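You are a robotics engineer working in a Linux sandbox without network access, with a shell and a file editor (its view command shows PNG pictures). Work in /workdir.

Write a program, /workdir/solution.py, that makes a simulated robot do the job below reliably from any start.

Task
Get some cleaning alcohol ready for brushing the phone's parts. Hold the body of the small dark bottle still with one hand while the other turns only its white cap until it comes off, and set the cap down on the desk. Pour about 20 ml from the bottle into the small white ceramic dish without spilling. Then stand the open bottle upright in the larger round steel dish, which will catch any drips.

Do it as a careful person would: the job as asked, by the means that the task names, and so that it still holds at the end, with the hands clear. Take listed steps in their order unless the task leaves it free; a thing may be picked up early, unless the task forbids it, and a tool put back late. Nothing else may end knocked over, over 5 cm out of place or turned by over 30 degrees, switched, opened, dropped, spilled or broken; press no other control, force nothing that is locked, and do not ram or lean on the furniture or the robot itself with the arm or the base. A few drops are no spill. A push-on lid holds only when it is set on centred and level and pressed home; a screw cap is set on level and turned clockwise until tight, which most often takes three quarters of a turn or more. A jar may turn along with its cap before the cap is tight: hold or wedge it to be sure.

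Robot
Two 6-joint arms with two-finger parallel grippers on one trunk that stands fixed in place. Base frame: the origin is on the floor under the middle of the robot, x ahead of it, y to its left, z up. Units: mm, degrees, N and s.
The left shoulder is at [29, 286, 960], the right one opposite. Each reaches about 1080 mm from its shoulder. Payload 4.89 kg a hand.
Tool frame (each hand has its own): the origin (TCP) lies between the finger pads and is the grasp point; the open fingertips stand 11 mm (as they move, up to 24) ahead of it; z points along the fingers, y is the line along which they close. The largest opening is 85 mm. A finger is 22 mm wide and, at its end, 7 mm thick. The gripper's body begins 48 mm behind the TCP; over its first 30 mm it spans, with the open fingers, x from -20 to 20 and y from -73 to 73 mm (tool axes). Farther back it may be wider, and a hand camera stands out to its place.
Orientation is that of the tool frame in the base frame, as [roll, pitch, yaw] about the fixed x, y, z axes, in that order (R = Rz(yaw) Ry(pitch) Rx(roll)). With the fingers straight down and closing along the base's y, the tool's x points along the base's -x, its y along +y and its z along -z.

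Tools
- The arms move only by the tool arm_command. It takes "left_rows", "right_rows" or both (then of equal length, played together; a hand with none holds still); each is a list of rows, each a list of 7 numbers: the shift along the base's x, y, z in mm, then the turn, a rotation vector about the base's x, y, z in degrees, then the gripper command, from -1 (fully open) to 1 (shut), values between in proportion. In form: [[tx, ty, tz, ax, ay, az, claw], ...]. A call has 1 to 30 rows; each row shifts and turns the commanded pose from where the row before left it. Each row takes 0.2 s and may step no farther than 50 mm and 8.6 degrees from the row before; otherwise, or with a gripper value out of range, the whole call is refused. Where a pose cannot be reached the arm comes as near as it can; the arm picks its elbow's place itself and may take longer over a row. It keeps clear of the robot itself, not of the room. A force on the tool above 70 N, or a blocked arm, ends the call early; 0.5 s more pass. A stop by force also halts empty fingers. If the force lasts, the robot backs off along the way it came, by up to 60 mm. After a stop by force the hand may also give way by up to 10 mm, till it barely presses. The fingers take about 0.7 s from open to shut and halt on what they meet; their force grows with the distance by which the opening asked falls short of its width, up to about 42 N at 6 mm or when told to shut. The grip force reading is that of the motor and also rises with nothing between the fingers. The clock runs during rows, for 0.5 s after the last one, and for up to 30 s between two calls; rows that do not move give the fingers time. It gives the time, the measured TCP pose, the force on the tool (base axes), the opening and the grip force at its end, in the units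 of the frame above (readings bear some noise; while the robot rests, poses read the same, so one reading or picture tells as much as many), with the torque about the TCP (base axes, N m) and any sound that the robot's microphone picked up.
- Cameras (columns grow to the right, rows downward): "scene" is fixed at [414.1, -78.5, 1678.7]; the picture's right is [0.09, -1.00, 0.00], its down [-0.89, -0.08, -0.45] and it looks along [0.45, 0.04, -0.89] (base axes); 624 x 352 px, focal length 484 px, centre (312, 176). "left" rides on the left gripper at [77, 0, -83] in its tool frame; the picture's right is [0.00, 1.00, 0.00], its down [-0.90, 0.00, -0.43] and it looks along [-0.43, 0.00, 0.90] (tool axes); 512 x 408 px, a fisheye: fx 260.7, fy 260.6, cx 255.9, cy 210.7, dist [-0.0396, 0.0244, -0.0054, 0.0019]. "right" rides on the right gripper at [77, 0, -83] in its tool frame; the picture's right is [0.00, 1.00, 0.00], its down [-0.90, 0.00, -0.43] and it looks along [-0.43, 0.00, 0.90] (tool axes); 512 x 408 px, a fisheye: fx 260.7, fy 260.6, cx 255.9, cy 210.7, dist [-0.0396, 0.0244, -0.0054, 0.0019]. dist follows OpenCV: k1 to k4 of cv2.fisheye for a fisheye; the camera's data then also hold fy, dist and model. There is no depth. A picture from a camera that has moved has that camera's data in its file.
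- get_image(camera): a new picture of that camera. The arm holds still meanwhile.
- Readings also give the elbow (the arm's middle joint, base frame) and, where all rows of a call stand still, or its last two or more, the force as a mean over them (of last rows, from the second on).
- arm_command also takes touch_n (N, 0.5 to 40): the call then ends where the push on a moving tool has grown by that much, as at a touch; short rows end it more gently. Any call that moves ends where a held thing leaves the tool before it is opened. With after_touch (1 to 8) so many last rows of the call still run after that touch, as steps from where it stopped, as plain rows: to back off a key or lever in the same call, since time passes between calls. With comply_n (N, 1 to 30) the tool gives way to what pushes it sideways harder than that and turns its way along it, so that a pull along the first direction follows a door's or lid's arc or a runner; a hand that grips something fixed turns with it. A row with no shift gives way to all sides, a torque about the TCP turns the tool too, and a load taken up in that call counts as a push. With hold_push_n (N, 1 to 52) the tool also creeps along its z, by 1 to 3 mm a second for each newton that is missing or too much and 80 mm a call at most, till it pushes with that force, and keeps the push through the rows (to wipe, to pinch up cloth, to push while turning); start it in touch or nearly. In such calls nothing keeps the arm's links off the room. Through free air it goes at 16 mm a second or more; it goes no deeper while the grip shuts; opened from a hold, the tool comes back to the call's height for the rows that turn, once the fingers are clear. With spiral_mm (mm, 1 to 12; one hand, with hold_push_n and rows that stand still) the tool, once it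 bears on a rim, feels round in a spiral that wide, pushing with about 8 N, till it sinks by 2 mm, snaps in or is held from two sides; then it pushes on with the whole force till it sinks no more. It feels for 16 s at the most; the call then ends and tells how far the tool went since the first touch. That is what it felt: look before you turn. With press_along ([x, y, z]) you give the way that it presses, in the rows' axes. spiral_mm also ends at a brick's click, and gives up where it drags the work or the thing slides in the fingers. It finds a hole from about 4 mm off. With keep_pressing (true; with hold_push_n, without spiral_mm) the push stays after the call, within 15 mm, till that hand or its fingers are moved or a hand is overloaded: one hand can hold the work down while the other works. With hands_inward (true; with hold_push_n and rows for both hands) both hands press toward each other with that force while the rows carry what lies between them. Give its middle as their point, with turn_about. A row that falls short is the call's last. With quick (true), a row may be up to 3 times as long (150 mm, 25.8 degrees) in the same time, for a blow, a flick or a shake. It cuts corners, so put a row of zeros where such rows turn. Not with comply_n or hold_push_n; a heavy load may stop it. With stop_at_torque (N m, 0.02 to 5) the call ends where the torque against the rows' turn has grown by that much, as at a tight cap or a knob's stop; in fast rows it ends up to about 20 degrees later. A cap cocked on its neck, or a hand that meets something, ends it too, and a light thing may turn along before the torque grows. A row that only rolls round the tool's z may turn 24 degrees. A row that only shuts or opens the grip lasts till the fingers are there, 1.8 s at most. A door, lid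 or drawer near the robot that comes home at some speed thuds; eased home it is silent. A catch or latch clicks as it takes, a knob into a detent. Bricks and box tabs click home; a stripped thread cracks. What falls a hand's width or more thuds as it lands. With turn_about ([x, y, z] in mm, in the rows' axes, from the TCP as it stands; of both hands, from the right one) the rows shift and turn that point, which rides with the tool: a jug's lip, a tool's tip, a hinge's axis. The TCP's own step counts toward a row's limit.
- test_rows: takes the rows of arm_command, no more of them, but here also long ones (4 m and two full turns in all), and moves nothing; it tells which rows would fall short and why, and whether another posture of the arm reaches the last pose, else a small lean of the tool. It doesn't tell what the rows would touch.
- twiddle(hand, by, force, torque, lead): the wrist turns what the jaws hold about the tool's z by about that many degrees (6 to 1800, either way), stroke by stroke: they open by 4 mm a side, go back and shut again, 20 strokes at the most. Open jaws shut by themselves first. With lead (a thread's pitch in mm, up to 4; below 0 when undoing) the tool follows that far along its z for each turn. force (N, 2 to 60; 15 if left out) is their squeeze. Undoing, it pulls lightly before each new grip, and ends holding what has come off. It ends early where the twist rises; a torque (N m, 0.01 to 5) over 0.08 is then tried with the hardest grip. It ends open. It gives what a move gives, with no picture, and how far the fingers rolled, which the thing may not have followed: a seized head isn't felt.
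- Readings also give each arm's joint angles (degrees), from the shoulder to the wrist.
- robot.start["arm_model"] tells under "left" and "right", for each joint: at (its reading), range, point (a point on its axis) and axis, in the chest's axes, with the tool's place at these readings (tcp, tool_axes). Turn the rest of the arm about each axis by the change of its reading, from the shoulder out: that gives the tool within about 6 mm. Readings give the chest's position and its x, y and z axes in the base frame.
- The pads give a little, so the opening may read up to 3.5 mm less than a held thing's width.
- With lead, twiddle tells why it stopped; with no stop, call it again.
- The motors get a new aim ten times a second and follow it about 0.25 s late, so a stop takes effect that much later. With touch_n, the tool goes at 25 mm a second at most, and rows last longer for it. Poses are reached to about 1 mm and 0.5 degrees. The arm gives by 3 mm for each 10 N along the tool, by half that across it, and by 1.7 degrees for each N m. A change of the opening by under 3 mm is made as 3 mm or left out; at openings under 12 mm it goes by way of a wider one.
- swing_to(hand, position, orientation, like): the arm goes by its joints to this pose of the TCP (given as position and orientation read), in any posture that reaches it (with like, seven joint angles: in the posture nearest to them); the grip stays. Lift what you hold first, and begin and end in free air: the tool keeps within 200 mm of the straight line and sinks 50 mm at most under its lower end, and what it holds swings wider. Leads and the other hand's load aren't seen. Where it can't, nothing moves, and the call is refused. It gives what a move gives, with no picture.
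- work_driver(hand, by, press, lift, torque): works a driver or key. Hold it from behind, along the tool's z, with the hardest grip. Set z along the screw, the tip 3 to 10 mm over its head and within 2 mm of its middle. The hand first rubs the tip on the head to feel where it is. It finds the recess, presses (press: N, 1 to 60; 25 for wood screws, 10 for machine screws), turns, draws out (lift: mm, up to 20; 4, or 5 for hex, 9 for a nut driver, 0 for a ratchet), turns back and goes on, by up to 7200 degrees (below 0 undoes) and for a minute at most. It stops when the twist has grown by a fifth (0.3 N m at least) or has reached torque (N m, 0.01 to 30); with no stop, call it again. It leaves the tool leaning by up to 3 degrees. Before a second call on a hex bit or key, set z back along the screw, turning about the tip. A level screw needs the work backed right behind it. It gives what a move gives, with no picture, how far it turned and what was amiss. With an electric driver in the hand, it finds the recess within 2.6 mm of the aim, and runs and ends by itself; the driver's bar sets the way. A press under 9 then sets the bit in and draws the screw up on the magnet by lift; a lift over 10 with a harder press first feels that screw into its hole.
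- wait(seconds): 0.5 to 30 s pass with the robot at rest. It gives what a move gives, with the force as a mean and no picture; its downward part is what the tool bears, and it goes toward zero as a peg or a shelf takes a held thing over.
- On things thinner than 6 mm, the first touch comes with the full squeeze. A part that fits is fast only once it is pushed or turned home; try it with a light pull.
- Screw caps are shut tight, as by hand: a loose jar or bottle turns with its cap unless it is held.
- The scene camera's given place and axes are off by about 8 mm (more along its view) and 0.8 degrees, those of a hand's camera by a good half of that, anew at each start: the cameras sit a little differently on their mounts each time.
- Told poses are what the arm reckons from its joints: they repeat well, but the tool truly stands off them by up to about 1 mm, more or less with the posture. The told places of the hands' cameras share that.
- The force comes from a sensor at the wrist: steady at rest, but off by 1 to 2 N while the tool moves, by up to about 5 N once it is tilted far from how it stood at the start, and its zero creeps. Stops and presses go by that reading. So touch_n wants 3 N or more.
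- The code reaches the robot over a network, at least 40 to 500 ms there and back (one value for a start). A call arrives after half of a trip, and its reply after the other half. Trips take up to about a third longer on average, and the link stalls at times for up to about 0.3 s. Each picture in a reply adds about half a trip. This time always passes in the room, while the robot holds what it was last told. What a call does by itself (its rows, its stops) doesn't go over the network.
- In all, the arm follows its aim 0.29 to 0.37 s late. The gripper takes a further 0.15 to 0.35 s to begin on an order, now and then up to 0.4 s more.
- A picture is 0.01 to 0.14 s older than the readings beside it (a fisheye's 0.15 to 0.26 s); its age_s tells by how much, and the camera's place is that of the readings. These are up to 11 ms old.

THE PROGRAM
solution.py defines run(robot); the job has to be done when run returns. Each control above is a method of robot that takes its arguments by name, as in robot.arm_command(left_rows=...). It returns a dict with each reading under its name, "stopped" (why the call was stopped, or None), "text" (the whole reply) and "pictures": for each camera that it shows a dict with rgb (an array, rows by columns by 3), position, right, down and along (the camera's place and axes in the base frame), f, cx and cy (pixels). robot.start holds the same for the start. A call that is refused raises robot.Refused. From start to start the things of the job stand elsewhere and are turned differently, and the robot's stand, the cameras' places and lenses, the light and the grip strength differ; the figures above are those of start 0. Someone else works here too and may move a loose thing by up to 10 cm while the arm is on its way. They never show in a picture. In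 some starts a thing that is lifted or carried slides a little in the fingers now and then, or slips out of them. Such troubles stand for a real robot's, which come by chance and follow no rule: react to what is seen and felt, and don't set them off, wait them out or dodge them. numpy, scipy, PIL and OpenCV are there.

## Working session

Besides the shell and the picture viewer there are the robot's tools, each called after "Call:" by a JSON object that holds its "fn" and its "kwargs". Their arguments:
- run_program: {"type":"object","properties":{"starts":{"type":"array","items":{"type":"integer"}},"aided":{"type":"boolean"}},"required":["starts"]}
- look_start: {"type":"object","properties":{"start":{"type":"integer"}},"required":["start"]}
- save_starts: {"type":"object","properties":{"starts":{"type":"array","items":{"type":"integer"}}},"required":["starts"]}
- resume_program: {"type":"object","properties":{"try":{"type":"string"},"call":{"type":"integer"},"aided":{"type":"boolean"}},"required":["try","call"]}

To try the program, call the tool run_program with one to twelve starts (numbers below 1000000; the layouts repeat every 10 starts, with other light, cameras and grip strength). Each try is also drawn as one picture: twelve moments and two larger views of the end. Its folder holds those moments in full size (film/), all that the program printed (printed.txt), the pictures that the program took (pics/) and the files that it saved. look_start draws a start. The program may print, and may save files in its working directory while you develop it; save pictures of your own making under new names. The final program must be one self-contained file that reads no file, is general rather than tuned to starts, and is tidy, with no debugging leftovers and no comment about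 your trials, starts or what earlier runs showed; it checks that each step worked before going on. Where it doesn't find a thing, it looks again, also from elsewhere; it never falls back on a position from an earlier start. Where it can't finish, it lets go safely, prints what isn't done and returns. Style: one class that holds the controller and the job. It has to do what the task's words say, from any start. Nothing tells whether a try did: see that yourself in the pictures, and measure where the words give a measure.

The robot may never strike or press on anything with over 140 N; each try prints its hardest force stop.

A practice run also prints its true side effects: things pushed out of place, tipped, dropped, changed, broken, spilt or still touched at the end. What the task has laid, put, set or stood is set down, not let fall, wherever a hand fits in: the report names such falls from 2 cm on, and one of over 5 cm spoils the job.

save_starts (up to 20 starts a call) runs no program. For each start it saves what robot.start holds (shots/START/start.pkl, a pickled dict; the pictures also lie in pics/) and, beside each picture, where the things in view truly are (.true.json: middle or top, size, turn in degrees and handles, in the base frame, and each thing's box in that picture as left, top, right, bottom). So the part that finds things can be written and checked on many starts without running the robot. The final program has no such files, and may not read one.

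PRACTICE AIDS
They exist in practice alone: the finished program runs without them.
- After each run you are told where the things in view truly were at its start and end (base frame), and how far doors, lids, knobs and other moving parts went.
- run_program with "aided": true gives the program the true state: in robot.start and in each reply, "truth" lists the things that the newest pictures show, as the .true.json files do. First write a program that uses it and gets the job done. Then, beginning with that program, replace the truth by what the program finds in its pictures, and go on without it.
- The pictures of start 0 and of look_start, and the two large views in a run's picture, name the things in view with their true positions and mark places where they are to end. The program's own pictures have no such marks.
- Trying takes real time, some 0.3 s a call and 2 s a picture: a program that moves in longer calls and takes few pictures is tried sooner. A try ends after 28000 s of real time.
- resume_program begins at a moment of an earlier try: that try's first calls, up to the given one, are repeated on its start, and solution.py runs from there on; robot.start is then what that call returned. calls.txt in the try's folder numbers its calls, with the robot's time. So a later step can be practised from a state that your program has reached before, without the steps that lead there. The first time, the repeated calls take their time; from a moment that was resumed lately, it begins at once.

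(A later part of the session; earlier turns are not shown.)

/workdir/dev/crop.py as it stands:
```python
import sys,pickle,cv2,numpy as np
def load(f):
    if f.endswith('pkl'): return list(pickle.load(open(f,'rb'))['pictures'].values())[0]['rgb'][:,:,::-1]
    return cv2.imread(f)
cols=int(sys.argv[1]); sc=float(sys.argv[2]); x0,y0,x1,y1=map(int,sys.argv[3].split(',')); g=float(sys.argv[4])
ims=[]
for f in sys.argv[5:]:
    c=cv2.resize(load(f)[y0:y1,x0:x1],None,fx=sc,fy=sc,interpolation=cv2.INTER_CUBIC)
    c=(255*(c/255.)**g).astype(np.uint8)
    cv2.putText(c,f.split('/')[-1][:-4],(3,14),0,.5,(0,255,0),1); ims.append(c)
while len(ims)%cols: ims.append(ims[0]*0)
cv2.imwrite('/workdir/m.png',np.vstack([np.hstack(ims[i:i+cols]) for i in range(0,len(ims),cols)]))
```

```bash
cd /workdir; for s in 40 41 42 43 47 48; do echo == $s; grep -A1 -E 'lower/stand' runs/012_start$s/log.txt | grep '^#' | cut -c1-130 | head -3;  grep -E 'LEVEL|RUNOFF|MOVED|END' runs/012_start$s/log.txt | cut -c1-130; done
```

```text
== 40
#117 t196 lower/stand_bottle arm_c r [818.6 179.2 821.9] [-180.   -79.    38.3] F [2.5 5.  2.1] o 34.3 32.6 q [ 28  65   0  51  15
#126 t208 lower/stand_bottle arm_c r [837.9  64.1 807.9] [-179.1  -79.5   31. ] F [2.9 5.1 1.3] o 34.3 31.8 q [ 20  59   0  66  25
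#157 t250 lower/stand_bottle arm_c r [816.3 177.3 821.2] [179.8 -79.   38.6] F [1.8 5.5 3.1] o 34.3 32.8 q [ 28  64   0  52  16 -7
   LEVEL 42.0 0.048 second 60.2 0.003 tilt 24.8
   LEVEL 42.0 0.041 second 58.0 0.005 tilt 39.9
RUNOFF poured so far 0.0 onset 84.7 tilt 89.4 True
   LEVEL 23.6 0.070 second 61.0 0.006 tilt 24.9
   LEVEL 22.8 0.060 second 30.0 0.002 tilt 39.6
RUNOFF poured so far 15.5 onset 89.4 tilt 91.7 True
   LEVEL 17.0 0.077 second 59.0 0.003 tilt 24.9
   LEVEL 17.0 0.052 second 53.6 0.004 tilt 40.1
END poured 20.867243803306824 full 42.000000000000036 t 379.0 calls 250
== 41
#90 t163 lower/stand_bottle arm_c r [ 838.3 -207.9  808.2] [-179.   -79.6   14.2] F [-0.3 -0.3  2.6] o 34.3 40.5 q [  2  48   0  9
#175 t275 lower/stand_bottle arm_c r [ 835.  -205.4  808.5] [178.8 -79.5  16.8] F [-0.4 -0.1  3.1] o 34.3 40.7 q [  2  47   0  92 
#220 t342 lower/stand_bottle arm_c l [869.6 330.6 820.5] [-178.6  -79.3   -7.5] F [-0.7 -0.3  1.3] o 33.9 40.8 q [ -7  47   0  90 
   LEVEL 46.8 0.048 second 56.8 0.002 tilt 25.2
   LEVEL 46.2 0.041 second 52.2 0.003 tilt 40.4
RUNOFF poured so far 0.0 onset 83.5 tilt 87.7 True
   LEVEL 26.8 0.057 second 61.4 0.003 tilt 25.2
   LEVEL 27.2 0.051 second 41.2 0.004 tilt 40.2
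    r = super().run_off(onset, tilt); L(f'RUNOFF poured so far {s.poured:.1f} onset {onset:.1f} tilt {tilt:.1f}', r); return r
   LEVEL 27.0 0.061 second 55.0 0.003 tilt 24.7
   LEVEL 27.4 0.050 second 46.4 0.003 tilt 40.1
RUNOFF poured so far 16.2 onset 88.6 tilt 90.5 True
   LEVEL 26.8 0.058 second 50.8 0.003 tilt 25.1
   LEVEL 27.0 0.051 second 44.8 0.003 tilt 39.8
RUNOFF poured so far 16.5 onset 90.5 tilt 92.1 True
   LEVEL 17.8 0.060 second 57.2 0.004 tilt 25.0
   LEVEL 17.8 0.047 second 44.8 0.003 tilt 39.9
END poured 24.03906486140946 full 46.60000000000004 t 442.5 calls 291
== 42
#109 t216 lower/stand_bottle arm_c r [809.4 239.  823.7] [-179.4  -75.6   41. ] F [-1.1  0.5  3.6] o 33.2 34.1 q [ 31  71   0  36 
#118 t230 lower/stand_bottle arm_c r [834.7 125.9 809.8] [179.4 -75.8  35.3] F [-1.6  0.7  1.3] o 33.2 33.8 q [ 24  63   0  55  14
#149 t281 lower/stand_bottle arm_c r [807.1 233.8 823.2] [-179.6  -78.1   40.8] F [-1.1  0.2  2.4] o 33.2 33.4 q [ 31  70   0  41 
   LEVEL 46.6 0.056 second 61.6 0.003 tilt 24.9
   LEVEL 46.2 0.045 second 27.2 0.003 tilt 40.2
RUNOFF poured so far 0.0 onset 83.6 tilt 87.7 True
   LEVEL 32.0 0.068 second 54.8 0.003 tilt 25.2
   LEVEL 31.6 0.055 second 44.6 0.005 tilt 40.3
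RUNOFF poured so far 12.4 onset 87.7 tilt 91.0 True
   LEVEL 20.2 0.072 second 49.0 0.002 tilt 25.1
   LEVEL 20.4 0.064 second 44.8 0.002 tilt 40.2
END poured 21.86887150586555 full 46.400000000000034 t 435.0 calls 242
== 43
#115 t199 lower/stand_bottle arm_c r [859.7  63.1 822.5] [179.5 -78.2  31.9] F [-1.1  0.9  3.5] o 33.5 40.8 q [ 20  60   0  61  19
#124 t211 lower/stand_bottle arm_c r [835.1 -49.4 808.5] [-179.9  -78.3   25.4] F [-0.8  1.4  1.9] o 33.5 40.9 q [ 13  53   0  80 
#155 t254 lower/stand_bottle arm_c r [861.   65.  827.9] [-179.2  -79.4   30.6] F [-0.6  0.9  3.7] o 33.2 40.9 q [ 20  60   0  61 
   LEVEL 48.0 0.046 second 15.2 0.004 tilt 24.9
   LEVEL 47.8 0.039 second 22.6 0.003 tilt 40.2
RUNOFF poured so far 0.0 onset 83.2 tilt 87.3 True
   LEVEL 32.0 0.056 second 51.8 0.003 tilt 25.0
   LEVEL 32.0 0.045 second 45.4 0.003 tilt 40.0
RUNOFF poured so far 13.4 onset 87.3 tilt 90.1 True
   LEVEL 22.2 0.056 second 52.2 0.003 tilt 25.3
   LEVEL 22.4 0.052 second 59.6 0.002 tilt 40.1
END poured 21.534995605012643 full 48.00000000000004 t 385.8 calls 248
== 47
#33 t53 lower/stand_bottle arm_c l [854.6 181.2 808. ] [-179.4  -79.2  -17.1] F [-1.3  3.   1.7] o 34.0 34.5 q [  4  50   0  86  3
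#140 t247 lower/stand_bottle arm_c r [ 884.8 -115.3  807.9] [179.5 -79.   20.6] F [1.9 2.2 2.4] o 33.2 34.9 q [  8  55   0  75  29
#182 t313 lower/stand_bottle arm_c l [853.3 343.6 821.1] [178.9 -79.2  -4.5] F [-1.8  2.9  3.3] o 34.0 34.9 q [ -8  45   0  93  38
   LEVEL 43.0 0.052 second 55.0 0.007 tilt 25.1
   LEVEL 42.8 0.045 second 51.2 0.003 tilt 39.9
RUNOFF poured so far 0.0 onset 84.5 tilt 89.0 True
   LEVEL 24.6 0.067 second 55.0 0.007 tilt 25.2
   LEVEL 24.6 0.055 second 56.2 0.003 tilt 40.0
RUNOFF poured so far 15.4 onset 89.0 tilt 91.3 True
   LEVEL 17.6 0.049 second 56.0 0.007 tilt 24.9
   LEVEL 17.2 0.059 second 46.2 0.004 tilt 40.1
END poured 21.368057654586185 full 43.000000000000036 t 511.5 calls 315
== 48
#51 t103 lower/stand_bottle arm_c r [885.1 -30.1 815.9] [179.9 -78.7  25.1] F [ 2.6  5.8 -0.7] o 33.9 37.7 q [ 14  58   0  67  23 
#121 t203 lower/stand_bottle arm_c r [825.3 -43.7 809.9] [-179.5  -70.6   25.6] F [ 2.4  5.2 -0.8] o 33.1 35.5 q [ 14  52   0  76 
#200 t314 lower/stand_bottle arm_c r [818.7 -45.5 808.1] [179.3 -79.3  26.7] F [ 2.5  5.8 -0.9] o 33.1 38.1 q [ 14  51   0  83  34
   LEVEL 41.4 0.057 second 52.6 0.011 tilt 23.9
   LEVEL 41.4 0.041 second 47.4 0.012 tilt 40.1
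RUNOFF poured so far 0.0 onset 84.9 tilt 89.7 True
   LEVEL 22.6 0.059 second 51.6 0.010 tilt 25.4
   LEVEL 22.4 0.051 second 42.6 0.006 tilt 38.9
   LEVEL 22.6 0.062 second 62.2 0.002 tilt 25.0
   LEVEL 22.2 0.053 second 28.2 0.002 tilt 39.9
RUNOFF poured so far 15.7 onset 90.5 tilt 92.7 True
   LEVEL 15.6 0.059 second 59.4 0.004 tilt 25.1
   LEVEL 14.6 0.051 second 46.0 0.002 tilt 40.1
END poured 22.035809456292004 full 41.400000000000034 t 533.7 calls 351
```

```bash
cd /workdir; grep -n -B14 -m1 'LET GO' runs/012_start40/log.txt | cut -c1-200; ls runs/012_start41 | tail -22 | tr '\n' ' '; ls runs/012_start41/film
```

```text
148-#110 t188 move/carry arm_c r [817.1 178.4 861.2] [-179.7  -79.3   38. ] F [ 2.3  5.5 -1.3] o 34.3 32.2 q [ 28  62   0  52  13 -80  -2]  
149- look v034 right carry mount [-0.5 -3.  -1.5]
150-   held [ 0.2 -0.4 -3.3 11. ] 0.77 tilt 0.3 err [-0.6  0.6  0.6] true tilt 1
151-   fit ceramic [ 781.4 -263.2] 0.00 err [-0.6  0.8]
152-   locate ceramic 1 None 0.00 
153-   fit steel [829.  195.8] 0.02 err [ 4.  14.8]
154-   locate steel 1 [913.9 265.2] 0.15 err [88.9 84.2]
155-#113 t192 move/stand_bottle arm_c r [817.9 178.7 821.7] [179.9 -79.7  38.4] F [ 1.1  4.2 10.9] o 34.3 32.7 q [ 28  65   0  52  16 -80  -2]  
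156- look v035 right stand_bottle mount [-0.5 -3.  -1.5]
157-   held [ 0.3 -0.5 -3.2 11. ] 0.81 tilt 0.7 err [-0.7  0.3  1.1] true tilt 0
158-#116 t195 move/stand_bottle arm_c r [818.4 179.  821.5] [-179.9  -79.4   38.2] F [ 1.2  3.9 24.6] o 34.3 32.4 q [ 28  65   0  52  16 -80  -2]  
159-#117 t196 lower/stand_bottle arm_c r [818.6 179.2 821.9] [-180.   -79.    38.3] F [2.5 5.  2.1] o 34.3 32.6 q [ 28  65   0  51  15 -80  -2] stopped in row 3 (right hand): the force on the tool cha
160-      TEXT right joints allow a turn about the tool's z of: [170.0, -170.0] stopped in row 3 (right hand): the force on the tool changed by as much as was asked; the commanded pose now lies on the
161-#118 t197 move/lower arm_c r [816.7 178.3 830.3] [-179.9  -78.7   38.2] F [ 1.5  4.8 -1.7] o 34.3 31.8 q [ 28  64   0  52  14 -80  -2]  
162:LET GO Traceback (most recent call last):
v060_l_carry.pkl v061_l_carry.pkl v062_l_carry.pkl v063_l_carry.pkl v064_l_stand_bottle.pkl v065_l_put_bottle_aside.pkl v066_l_stand_bottle.pkl v067_l_take_bottle.pkl v068_l_take_bottle.pkl v069_l_take_bottle.pkl v070_l_grasp.pkl v071_l_carry.pkl v072_l_carry.pkl v073_l_carry.pkl v074_l_stand_bottle.pkl v075_l_attempt.pkl v076_l_take_bottle.pkl v077_l_take_bottle.pkl v078_r_attempt.pkl v079_r_attempt.pkl v080_l_take_bottle.pkl v081_l_take_bottle.pkl 00_0s.png
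01_25s.png
02_42s.png
03_88s.png
04_108s.png
05_137s.png
06_164s.png
07_206s.png
08_243s.png
09_306s.png
10_359s.png
11_443s.png
```

View /workdir/runs/012_start41/film.png

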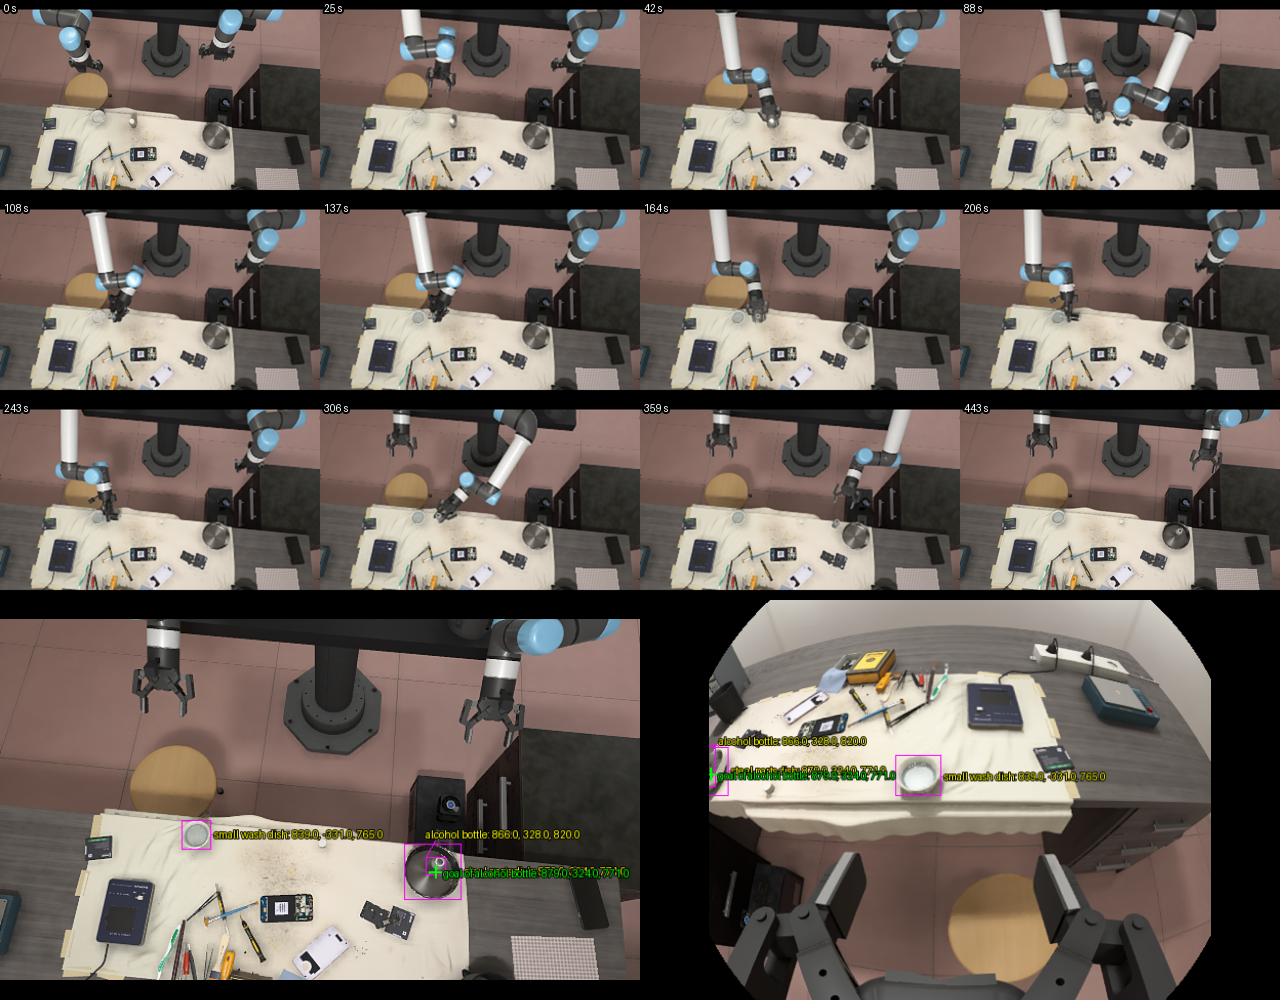

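```bash
cd /workdir; awk '/RUNOFF/{n++} n>=1 && n<=4' runs/012_start41/log.txt | grep -E 'held|rim|RUNOFF|LEVEL|LET|tip/|look' | grep -v 'look' | cut -c1-150 | head -90
```

```text
RUNOFF poured so far 0.0 onset 83.5 tilt 87.7 True
   held [-1.  -0.1 -1.5 10.5] 0.62 tilt 25.2 err [ 0.6  0.4 -0.9] true tilt 25
   LEVEL 26.8 0.057 second 61.4 0.003 tilt 25.2
   held [-1.3 -0.2 -1.5 10.2] 0.58 tilt 40.2 err [-0.2  0.9 -0.3] true tilt 40
   LEVEL 27.2 0.051 second 41.2 0.004 tilt 40.2
   held [-1.3  0.  -1.3 10.5] 0.53 tilt 82.7 err [ 0.5  0.5 -0.2] true tilt 83
   rim [ 839.9 -329.6] 0.25 err [0.9 1.4]
LET GO Traceback (most recent call last):
    r = super().run_off(onset, tilt); L(f'RUNOFF poured so far {s.poured:.1f} onset {onset:.1f} tilt {tilt:.1f}', r); return r
   held [-1.   0.1 -0.7 10.2] 0.69 tilt 0.2 err [ 0.9 -0.2 -0.6] true tilt 0
   held [-1.   0.2 -0.9 10.5] 0.69 tilt 0.5 err [ 1.2 -0.6 -0.3] true tilt 0
   held [-1.1  0.2 -0.3 10.5] 0.66 tilt 0.4 err [ 1.1 -0.5 -1.2] true tilt 0
   held [-1.3  0.  -0.3 10.2] 0.68 tilt 0.2 err [ 0.1 -0.6 -0.6] true tilt 0
   held [-1.5 -0.4 -0.5 10.5] 0.63 tilt 24.7 err [ 0.9 -0.  -1.1] true tilt 25
   LEVEL 27.0 0.061 second 55.0 0.003 tilt 24.7
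   held [-1.7 -0.1 -0.5 10.2] 0.58 tilt 40.1 err [ 0.   0.9 -1.1] true tilt 40
   LEVEL 27.4 0.050 second 46.4 0.003 tilt 40.1
   held [-1.3  0.2 -0.5 10.8] 0.55 tilt 83.3 err [ 0.3  0.6 -0.3] true tilt 84
   rim [ 837.  -330.5] 0.43 err [-2.   0.5]
   held [-1.5 -0.1  0.2 10.8] 0.42 tilt 90.2 err [ 1.   0.7 -0.1] true tilt 91
   rim [ 837.1 -330.8] 0.36 err [-1.9  0.2]
   held [-1.5 -0.2  0.2 10.8] 0.41 tilt 90.2 err [ 1.   0.7 -0.1] true tilt 91
   rim [ 837.1 -330.8] 0.36 err [-1.9  0.2]
   held [-1.5 -0.1  0.2 10.8] 0.41 tilt 90.2 err [ 1.   0.7 -0.1] true tilt 91
   rim [ 837.2 -330.6] 0.38 err [-1.8  0.4]
   held [-1.5 -0.1  0.2 10.8] 0.41 tilt 90.2 err [ 1.   0.7 -0.1] true tilt 91
   rim [ 837.2 -330.6] 0.46 err [-1.8  0.4]
   held [-1.5 -0.1  0.2 10.8] 0.42 tilt 90.2 err [ 1.   0.7 -0.1] true tilt 91
   rim [ 837.1 -330.5] 0.37 err [-1.9  0.5]
   held [-1.5 -0.2  0.2 10.8] 0.41 tilt 90.2 err [ 1.   0.7 -0.1] true tilt 91
   rim [ 837.2 -330.6] 0.44 err [-1.8  0.4]
RUNOFF poured so far 16.2 onset 88.6 tilt 90.5 True
   held [-1.5 -0.2 -0.7 10.5] 0.63 tilt 25.1 err [-0.1  0.2 -1. ] true tilt 25
   LEVEL 26.8 0.058 second 50.8 0.003 tilt 25.1
   held [-1.1 -0.2 -0.9 10.2] 0.57 tilt 39.8 err [ 0.3  0.4 -0.4] true tilt 40
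   LEVEL 27.0 0.051 second 44.8 0.003 tilt 39.8
   held [-1.1 -0.1 -0.9 10.8] 0.53 tilt 85.1 err [0.2 0.1 0.2] true tilt 85
   rim [ 837.2 -330.6] 0.45 err [-1.8  0.4]
   held [-2.   0.1 -0.  10.8] 0.43 tilt 91.9 err [ 0.6  1.8 -0.5] true tilt 92
   rim [ 837.  -330.2] 0.32 err [-2.   0.8]
   held [-2.1  0.1  0.1 10.8] 0.45 tilt 91.9 err [ 0.7  1.9 -0.5] true tilt 92
   rim [ 837.1 -330.2] 0.44 err [-1.9  0.8]
   held [-2.1  0.1  0.1 10.8] 0.44 tilt 91.9 err [ 0.7  1.9 -0.5] true tilt 92
   rim [ 837.1 -330.2] 0.45 err [-1.9  0.8]
   held [-1.9  0.2 -0.1 10.8] 0.44 tilt 91.9 err [ 0.5  1.7 -0.4] true tilt 92
   rim [ 837.  -330.2] 0.39 err [-2.   0.8]
   held [-1.9  0.2 -0.1 10.8] 0.45 tilt 91.9 err [ 0.5  1.7 -0.4] true tilt 92
   rim [ 837.  -330.4] 0.45 err [-2.   0.6]
   held [-1.9  0.1 -0.1 10.8] 0.45 tilt 91.9 err [ 0.6  1.7 -0.4] true tilt 92
   rim [ 837.  -330.2] 0.45 err [-2.   0.8]
RUNOFF poured so far 16.5 onset 90.5 tilt 92.1 True
   held [-1.6 -0.4 -0.4 10.5] 0.61 tilt 25.0 err [ 0.   0.4 -0.6] true tilt 25
   LEVEL 17.8 0.060 second 57.2 0.004 tilt 25.0
   held [-1.7 -0.2 -0.3 10.2] 0.58 tilt 39.9 err [ 0.1  0.1 -1.1] true tilt 40
   LEVEL 17.8 0.047 second 44.8 0.003 tilt 39.9
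   held [-1.3  0.7 -0.2 10.5] 0.68 tilt 0.6 err [ 1.3 -0.1 -0.9] true tilt 0
   held [-1.3  0.3 -0.2 10.5] 0.68 tilt 0.2 err [ 1.1  0.2 -0.7] true tilt 0
   held [-0.5  0.2 -1.  10.8] 0.67 tilt 0.9 err [-0.5 -0.1 -0.9] true tilt 0
   held [-0.5 -0.1 -0.8 10.5] 0.69 tilt 0.2 err [ 0.1  0.4 -0.4] true tilt 1
   held [-0.5  0.8 -0.9 11. ] 0.71 tilt 0.6 err [ 0.2 -0.5 -0.3] true tilt 0
   held [-0.6  0.5 -1.  10.5] 0.71 tilt 0.5 err [-0.5 -0.6  0.1] true tilt 1
   held [-0.3  1.  -0.9 11. ] 0.71 tilt 0.7 err [ 0.6 -0.9  0.2] true tilt 0
   held [-0.3  0.9 -1.2 11. ] 0.70 tilt 0.3 err [ 0.6 -0.7 -0.3] true tilt 1
   held [-0.3  0.4 -1.6 10.5] 0.76 tilt 0.3 err [-0.2 -0.9 -0.3] true tilt 1
   held [-0.2  0.3 -1.3 10.8] 0.77 tilt 0.5 err [-0.5 -0.1 -0.5] true tilt 0
   held [-0.2  0.5 -1.3 10.8] 0.80 tilt 0.7 err [-0.8 -0.1  0.4] true tilt 0
LET GO Traceback (most recent call last):
   held [ 1.2  0.7 -2.1 10.2] 0.80 tilt 1.3 err [-0.3 -0.5  0.2] true tilt 2
   held [ 1.4 -0.1 -1.9 10.5] 0.71 tilt 0.5 err [-0.   0.  -0.1] true tilt 1
   held [ 0.2  0.2 -2.2 10.8] 0.72 tilt 0.8 err [ 0.9 -0.7 -1. ] true tilt 0
   held [ 0.7  0.9 -2.8 11. ] 0.71 tilt 0.2 err [ 0.2 -1.3 -0.3] true tilt 1
   held [ 1.   0.5 -3.1 10.8] 0.78 tilt 0.2 err [-0.4 -0.8  0.4] true tilt 1
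   held [ 0.9  0.5 -2.9 10.8] 0.77 tilt 0.2 err [-0.3 -0.3  0.6] true tilt 1
   held [ 0.7  0.3 -2.7 10.8] 0.80 tilt 0.4 err [ 0.2 -0.3  0.7] true tilt 0
LET GO Traceback (most recent call last):
LET GO Traceback (most recent call last):
LET GO Traceback (most recent call last):
```

```bash
cd /workdir; grep -E 'held|rim|RUNOFF|LET|Error|look|locate|fit ' runs/012_start48/log.txt | cut -c1-110 | sed -n 1,200p | grep -v -E 'None 0.00| 0.00 err' | awk '/^ look/{printf "\n%s %s:", $2, $4; next} {printf "%s", $0}' | sed 's/  */ /g' | cut -c1-260 | head -56
```

```text
v001 attempt:
v002 attempt: locate bottle 2 [769.8 93.2] 0.70 err [-0.2 3.2] locate ceramic 2 [ 813.5 -164.5] 0.66 err [-3.5 5.5] locate steel 2 [826.5 289.1] 0.50 err [1.5 6.1]
v003 take_bottle: fit bottle [769.5 92. ] 0.81 err [-0.5 2. ]
v004 take_bottle: fit bottle [769.9 90.8] 0.63 err [-0.1 0.8]
v005 take_bottle: fit bottle [769.9 90.4] 0.55 err [-0.1 0.4]
v006 grasp: held [-0.5 0.3 -0.2 11.2] 0.69 tilt 1.0 err [0.2 0.7 0.1] true tilt 0
v007 unscrew: held [-0.5 0.4 -0.1 11.2] 0.71 tilt 1.0 err [0.4 0.7 0.1] true tilt 0#28 t65 open_bottle/attempt twidd l [769.4 90.4 880.5] [-179.8 0.1 -40.1] F [ 0.5 -0.1 -0.2] o 23.0 37.4 TEXT fingers rolled: -350.0 strokes: 3 stopped: it has come off its thre
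v008 carry: held [-8.7 0.3 1. 11.8] 0.66 tilt 0.7 err [ 0.4 1.2 -1. ] true tilt 1 fit ceramic [ 816.5 -167.1] 0.33 err [-0.5 2.9] locate ceramic 1 [ 886. -150.1] 0.34 err [69. 19.9] fit steel [821. 287.6] 0.52 err [-4. 4.6]
v009 carry: held [-8.7 0.1 1.1 11.5] 0.70 tilt 0.1 err [ 0.4 1.1 -0.8] true tilt 1 fit ceramic [ 902.1 -156.8] 0.24 err [85.1 13.2] locate ceramic 1 [ 919.2 -166.9] 0.32 err [102.2 3.1] fit steel [825.5 289.9] 0.52 err [0.5 6.9]
v010 carry: held [-8.7 0. 1.5 11.5] 0.73 tilt 0.1 err [ 1.1 1.2 -0.7] true tilt 1 fit ceramic [ 889. -150.8] 0.04 err [72. 19.2] locate ceramic 1 [ 919. -163.2] 0.27 err [102. 6.8] locate steel 1 [886.2 175.9] 0.20 err [ 61.2 -107.1]LET GO Traceback (most rece
v011 put_bottle_aside: held [-8.8 -0.1 1.3 11.5] 0.69 tilt 0.1 err [ 0.3 0.7 -1.2] true tilt 1
v012 stand_bottle: held [-8.8 0.1 1.5 11.5] 0.70 tilt 0.2 err [ 0.7 0.7 -1.3] true tilt 1
v013 attempt:
v014 attempt: locate ceramic 2 [ 813.9 -164.6] 0.65 err [-3.1 5.4]
v015 take_bottle: fit bottle [884.4 -29.5] 0.61 err [0.4 2.5]
v016 take_bottle: fit bottle [883.9 -30.9] 0.60 err [-0.1 1.1]
v017 take_bottle: fit bottle [883.5 -32. ] 0.47 err [-0.5 0. ] locate bottle 1 [883.5 -32. ] 0.45 err [-0.5 0. ]
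v018 grasp: held [-0.6 0.3 -0.7 11. ] 0.65 tilt 0.9 err [ 0. 0.5 -1.2] true tilt 0
v019 carry: held [-0.6 0.3 -0.2 11. ] 0.69 tilt 0.2 err [ 1.1 0.4 -0.9] true tilt 1 fit ceramic [ 817.2 -167.6] 0.68 err [0.2 2.4]
v020 gauge: held [-2.2 0.4 -1.6 13. ] 0.61 tilt 23.9 err [ 1.4 -0.5 -1.1] true tilt 24
v021 gauge: held [-2.2 0.4 -1.6 13. ] 0.56 tilt 40.1 err [ 0.7 0.5 -1.4] true tilt 40
v022 steady: held [-1.3 -0.2 -2.3 13. ] 0.53 tilt 80.1 err [ 0. 0.2 -0.3] true tilt 80 rim [ 815.2 -170.1] 0.87 err [-1.8 -0.1]
v023 steady: held [-1.3 -0.3 -2.5 13.5] 0.48 tilt 89.5 err [ 0.5 -0.1 -0.5] true tilt 90 rim [ 815.1 -170.2] 0.79 err [-1.9 -0.2]
v024 steady: held [-1.3 -0.4 -2.5 13.5] 0.50 tilt 89.5 err [ 0.4 -0.1 -0.5] true tilt 90 rim [ 815.1 -170.2] 0.80 err [-1.9 -0.2]
v025 steady: held [-1.2 -0.2 -2.6 13.5] 0.50 tilt 89.5 err [ 0.3 -0.3 -0.5] true tilt 90 rim [ 815.1 -170.2] 0.82 err [-1.9 -0.2]
v026 steady: held [-1.1 -0.3 -2.6 13.5] 0.50 tilt 89.5 err [ 0.3 -0.2 -0.5] true tilt 90 rim [ 815.1 -170.2] 0.73 err [-1.9 -0.2]
v027 steady: held [-1.2 -0.3 -2.6 13.5] 0.50 tilt 89.5 err [ 0.4 -0.2 -0.5] true tilt 90 rim [ 815.1 -170.2] 0.81 err [-1.9 -0.2]
v028 steady: held [-1.1 -0.3 -2.6 13.5] 0.52 tilt 89.5 err [ 0.3 -0.2 -0.5] true tilt 90 rim [ 815.1 -170.2] 0.83 err [-1.9 -0.2]RUNOFF poured so far 0.0 onset 84.9 tilt 89.7 True
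v029 gauge: held [-2.5 0.3 -1.9 13. ] 0.59 tilt 25.4 err [ 0.4 0.1 -0.8] true tilt 26
v030 gauge: held [-2.7 0.3 -3.8 15. ] 0.48 tilt 38.9 err [ 0.4 -0.1 -0.4] true tilt 39
v031 steady: held [-3.8 -0.2 -6.7 19. ] 0.51 tilt 82.4 err [ 0.8 -0.1 -0.4] true tilt 83LET GO Traceback (most recent call last): place, quality = fit_rim(self.check_grip(), 'ceramic', self.place['ceramic']) raise RuntimeError('the bottle has slid too far in t
v032 put_bottle_aside: held [-5.2 0.5 -6. 19.5] 0.47 tilt 0.5 err [ 0.5 0.9 -0.9] true tilt 1
v033 stand_bottle: held [-5.2 0.2 -5.9 19.5] 0.48 tilt 0.2 err [ 0.9 1. -1.5] true tilt 1
v034 take_bottle: fit bottle [818. -46.5] 0.63 err [1. 2.5]
v035 take_bottle: fit bottle [817.3 -47.7] 0.64 err [0.3 1.3]
v036 take_bottle: fit bottle [816.9 -48.5] 0.44 err [-0.1 0.5] locate bottle 1 [836.9 -44.8] 0.26 err [19.9 4.2]LET GO Traceback (most recent call last): raise RuntimeError('the bottle is not where it was')RuntimeError: the bottle is not where it was
v037 attempt:
v038 attempt: locate bottle 2 [817.6 -46.4] 0.56 err [0.6 2.6]
v039 take_bottle: fit bottle [817.9 -46.2] 0.61 err [0.9 2.8]
v040 take_bottle: fit bottle [817.5 -47.8] 0.64 err [0.5 1.2]
v041 take_bottle: fit bottle [817.1 -48.5] 0.46 err [0.1 0.5] locate bottle 1 [817.1 -48.5] 0.46 err [0.1 0.5]
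v042 grasp: held [-1. 0.1 -0.7 10.8] 0.66 tilt 0.9 err [ 0.9 0.5 -1.4] true tilt 0
v043 carry: held [-0.8 0.4 0.2 10.5] 0.69 tilt 0.6 err [ 0.8 -0.1 -1.6] true tilt 1 fit ceramic [ 817.2 -167.4] 0.65 err [0.2 2.6]
v044 gauge: held [-0.3 0.4 0.3 10.5] 0.65 tilt 25.0 err [ 1. 0.2 -1.3] true tilt 25
v045 gauge: held [-0.3 0.2 0.2 10.5] 0.59 tilt 39.9 err [ 0.6 -0.1 -1.2] true tilt 40
v046 steady: held [ 0.2 -0.4 0.2 10.8] 0.46 tilt 85.0 err [ 1.3 0.1 -1. ] true tilt 85 rim [ 815.2 -170.2] 0.81 err [-1.8 -0.2]
v047 steady: held [ 0.2 -0.8 -0.3 10.8] 0.43 tilt 92.5 err [ 0.9 0.2 -0.8] true tilt 93 rim [ 815.1 -170.1] 0.78 err [-1.9 -0.1]
v048 steady: held [ 0.2 -1. -0.3 10.8] 0.44 tilt 92.5 err [ 1. 0.2 -0.6] true tilt 93 rim [ 815.1 -170.2] 0.79 err [-1.9 -0.2]
v049 steady: held [ 0.2 -0.8 -0.3 10.8] 0.43 tilt 92.5 err [ 0.9 0.2 -0.8] true tilt 93 rim [ 815.1 -170.1] 0.79 err [-1.9 -0.1]
v050 steady: held [ 0.2 -1.1 -0.3 10.8] 0.44 tilt 92.5 err [ 1. 0.2 -0.5] true tilt 93 rim [ 815.1 -170.2] 0.76 err [-1.9 -0.2]
v051 steady: held [ 0.3 -0.9 -0.5 11. ] 0.45 tilt 92.4 err [ 0.8 0. -0.7] true tilt 93 rim [ 815.1 -170.2] 0.77 err [-1.9 -0.2]
v052 steady: held [ 0.5 -0.9 -0.7 11. ] 0.44 tilt 92.4 err [ 0.7 -0.2 -0.6] true tilt 93 rim [ 815.1 -170.2] 0.78 err [-1.9 -0.2]RUNOFF poured so far 15.7 onset 90.5 tilt 92.7 True
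v053 gauge: held [-0. 0.2 0. 10.8] 0.63 tilt 25.1 err [ 0.9 0.2 -0.6] true tilt 25
v054 gauge: held [-0.2 -0. 0. 10.8] 0.57 tilt 40.1 err [ 1.1 0.4 -1.2] true tilt 40
v055 carry: held [-0.8 0.3 -0.7 10.5] 0.67 tilt 0.2 err [-0. 1. -0.9] true tilt 1 fit ceramic [ 816.2 -167.5] 0.19 err [-0.8 2.5] locate ceramic 1 [ 899.9 -182. ] 0.26 err [ 82.9 -12. ] fit steel [826.2 292.2] 0.50 err [1.2 9.2]
```

```bash
cd /workdir; ls runs/012_start41/*steady* | tr '\n' ' '; grep -E 'tip/|steady|RUNOFF' runs/012_start41/log.txt | cut -c1-150 | head -48; python3 dev/crop.py 5 1.3 180,0,440,330 1 $(ls runs/012_start41/*steady* | sed -n '1,4p;7,8p;9,11p;15,18p;21,22p')
```

```text
runs/012_start41/v014_r_steady.pkl runs/012_start41/v015_r_steady.pkl runs/012_start41/v016_r_steady.pkl runs/012_start41/v017_r_steady.pkl runs/012_start41/v018_r_steady.pkl runs/012_start41/v019_r_steady.pkl runs/012_start41/v020_r_steady.pkl runs/012_start41/v023_r_steady.pkl runs/012_start41/v033_r_steady.pkl runs/012_start41/v034_r_steady.pkl runs/012_start41/v035_r_steady.pkl runs/012_start41/v036_r_steady.pkl runs/012_start41/v037_r_steady.pkl runs/012_start41/v038_r_steady.pkl runs/012_start41/v039_r_steady.pkl runs/012_start41/v042_r_steady.pkl runs/012_start41/v043_r_steady.pkl runs/012_start41/v044_r_steady.pkl runs/012_start41/v045_r_steady.pkl runs/012_start41/v046_r_steady.pkl runs/012_start41/v047_r_steady.pkl runs/012_start41/v048_r_steady.pkl  look v014 right steady mount [0.4 6.2 0.1]
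 look v015 right steady mount [0.4 6.2 0.1]
 look v016 right steady mount [0.4 6.2 0.1]
 look v017 right steady mount [0.4 6.2 0.1]
 look v018 right steady mount [0.4 6.2 0.1]
 look v019 right steady mount [0.4 6.2 0.1]
 look v020 right steady mount [0.4 6.2 0.1]
RUNOFF poured so far 0.0 onset 83.5 tilt 87.7 True
 look v023 right steady mount [0.4 6.2 0.1]
    r = super().run_off(onset, tilt); L(f'RUNOFF poured so far {s.poured:.1f} onset {onset:.1f} tilt {tilt:.1f}', r); return r
    self.steady()
  File "solution.py", line 902, in steady
 look v033 right steady mount [0.4 6.2 0.1]
 look v034 right steady mount [0.4 6.2 0.1]
 look v035 right steady mount [0.4 6.2 0.1]
 look v036 right steady mount [0.4 6.2 0.1]
 look v037 right steady mount [0.4 6.2 0.1]
 look v038 right steady mount [0.4 6.2 0.1]
 look v039 right steady mount [0.4 6.2 0.1]
RUNOFF poured so far 16.2 onset 88.6 tilt 90.5 True
 look v042 right steady mount [0.4 6.2 0.1]
 look v043 right steady mount [0.4 6.2 0.1]
 look v044 right steady mount [0.4 6.2 0.1]
 look v045 right steady mount [0.4 6.2 0.1]
 look v046 right steady mount [0.4 6.2 0.1]
 look v047 right steady mount [0.4 6.2 0.1]
 look v048 right steady mount [0.4 6.2 0.1]
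RUNOFF poured so far 16.5 onset 90.5 tilt 92.1 True
```

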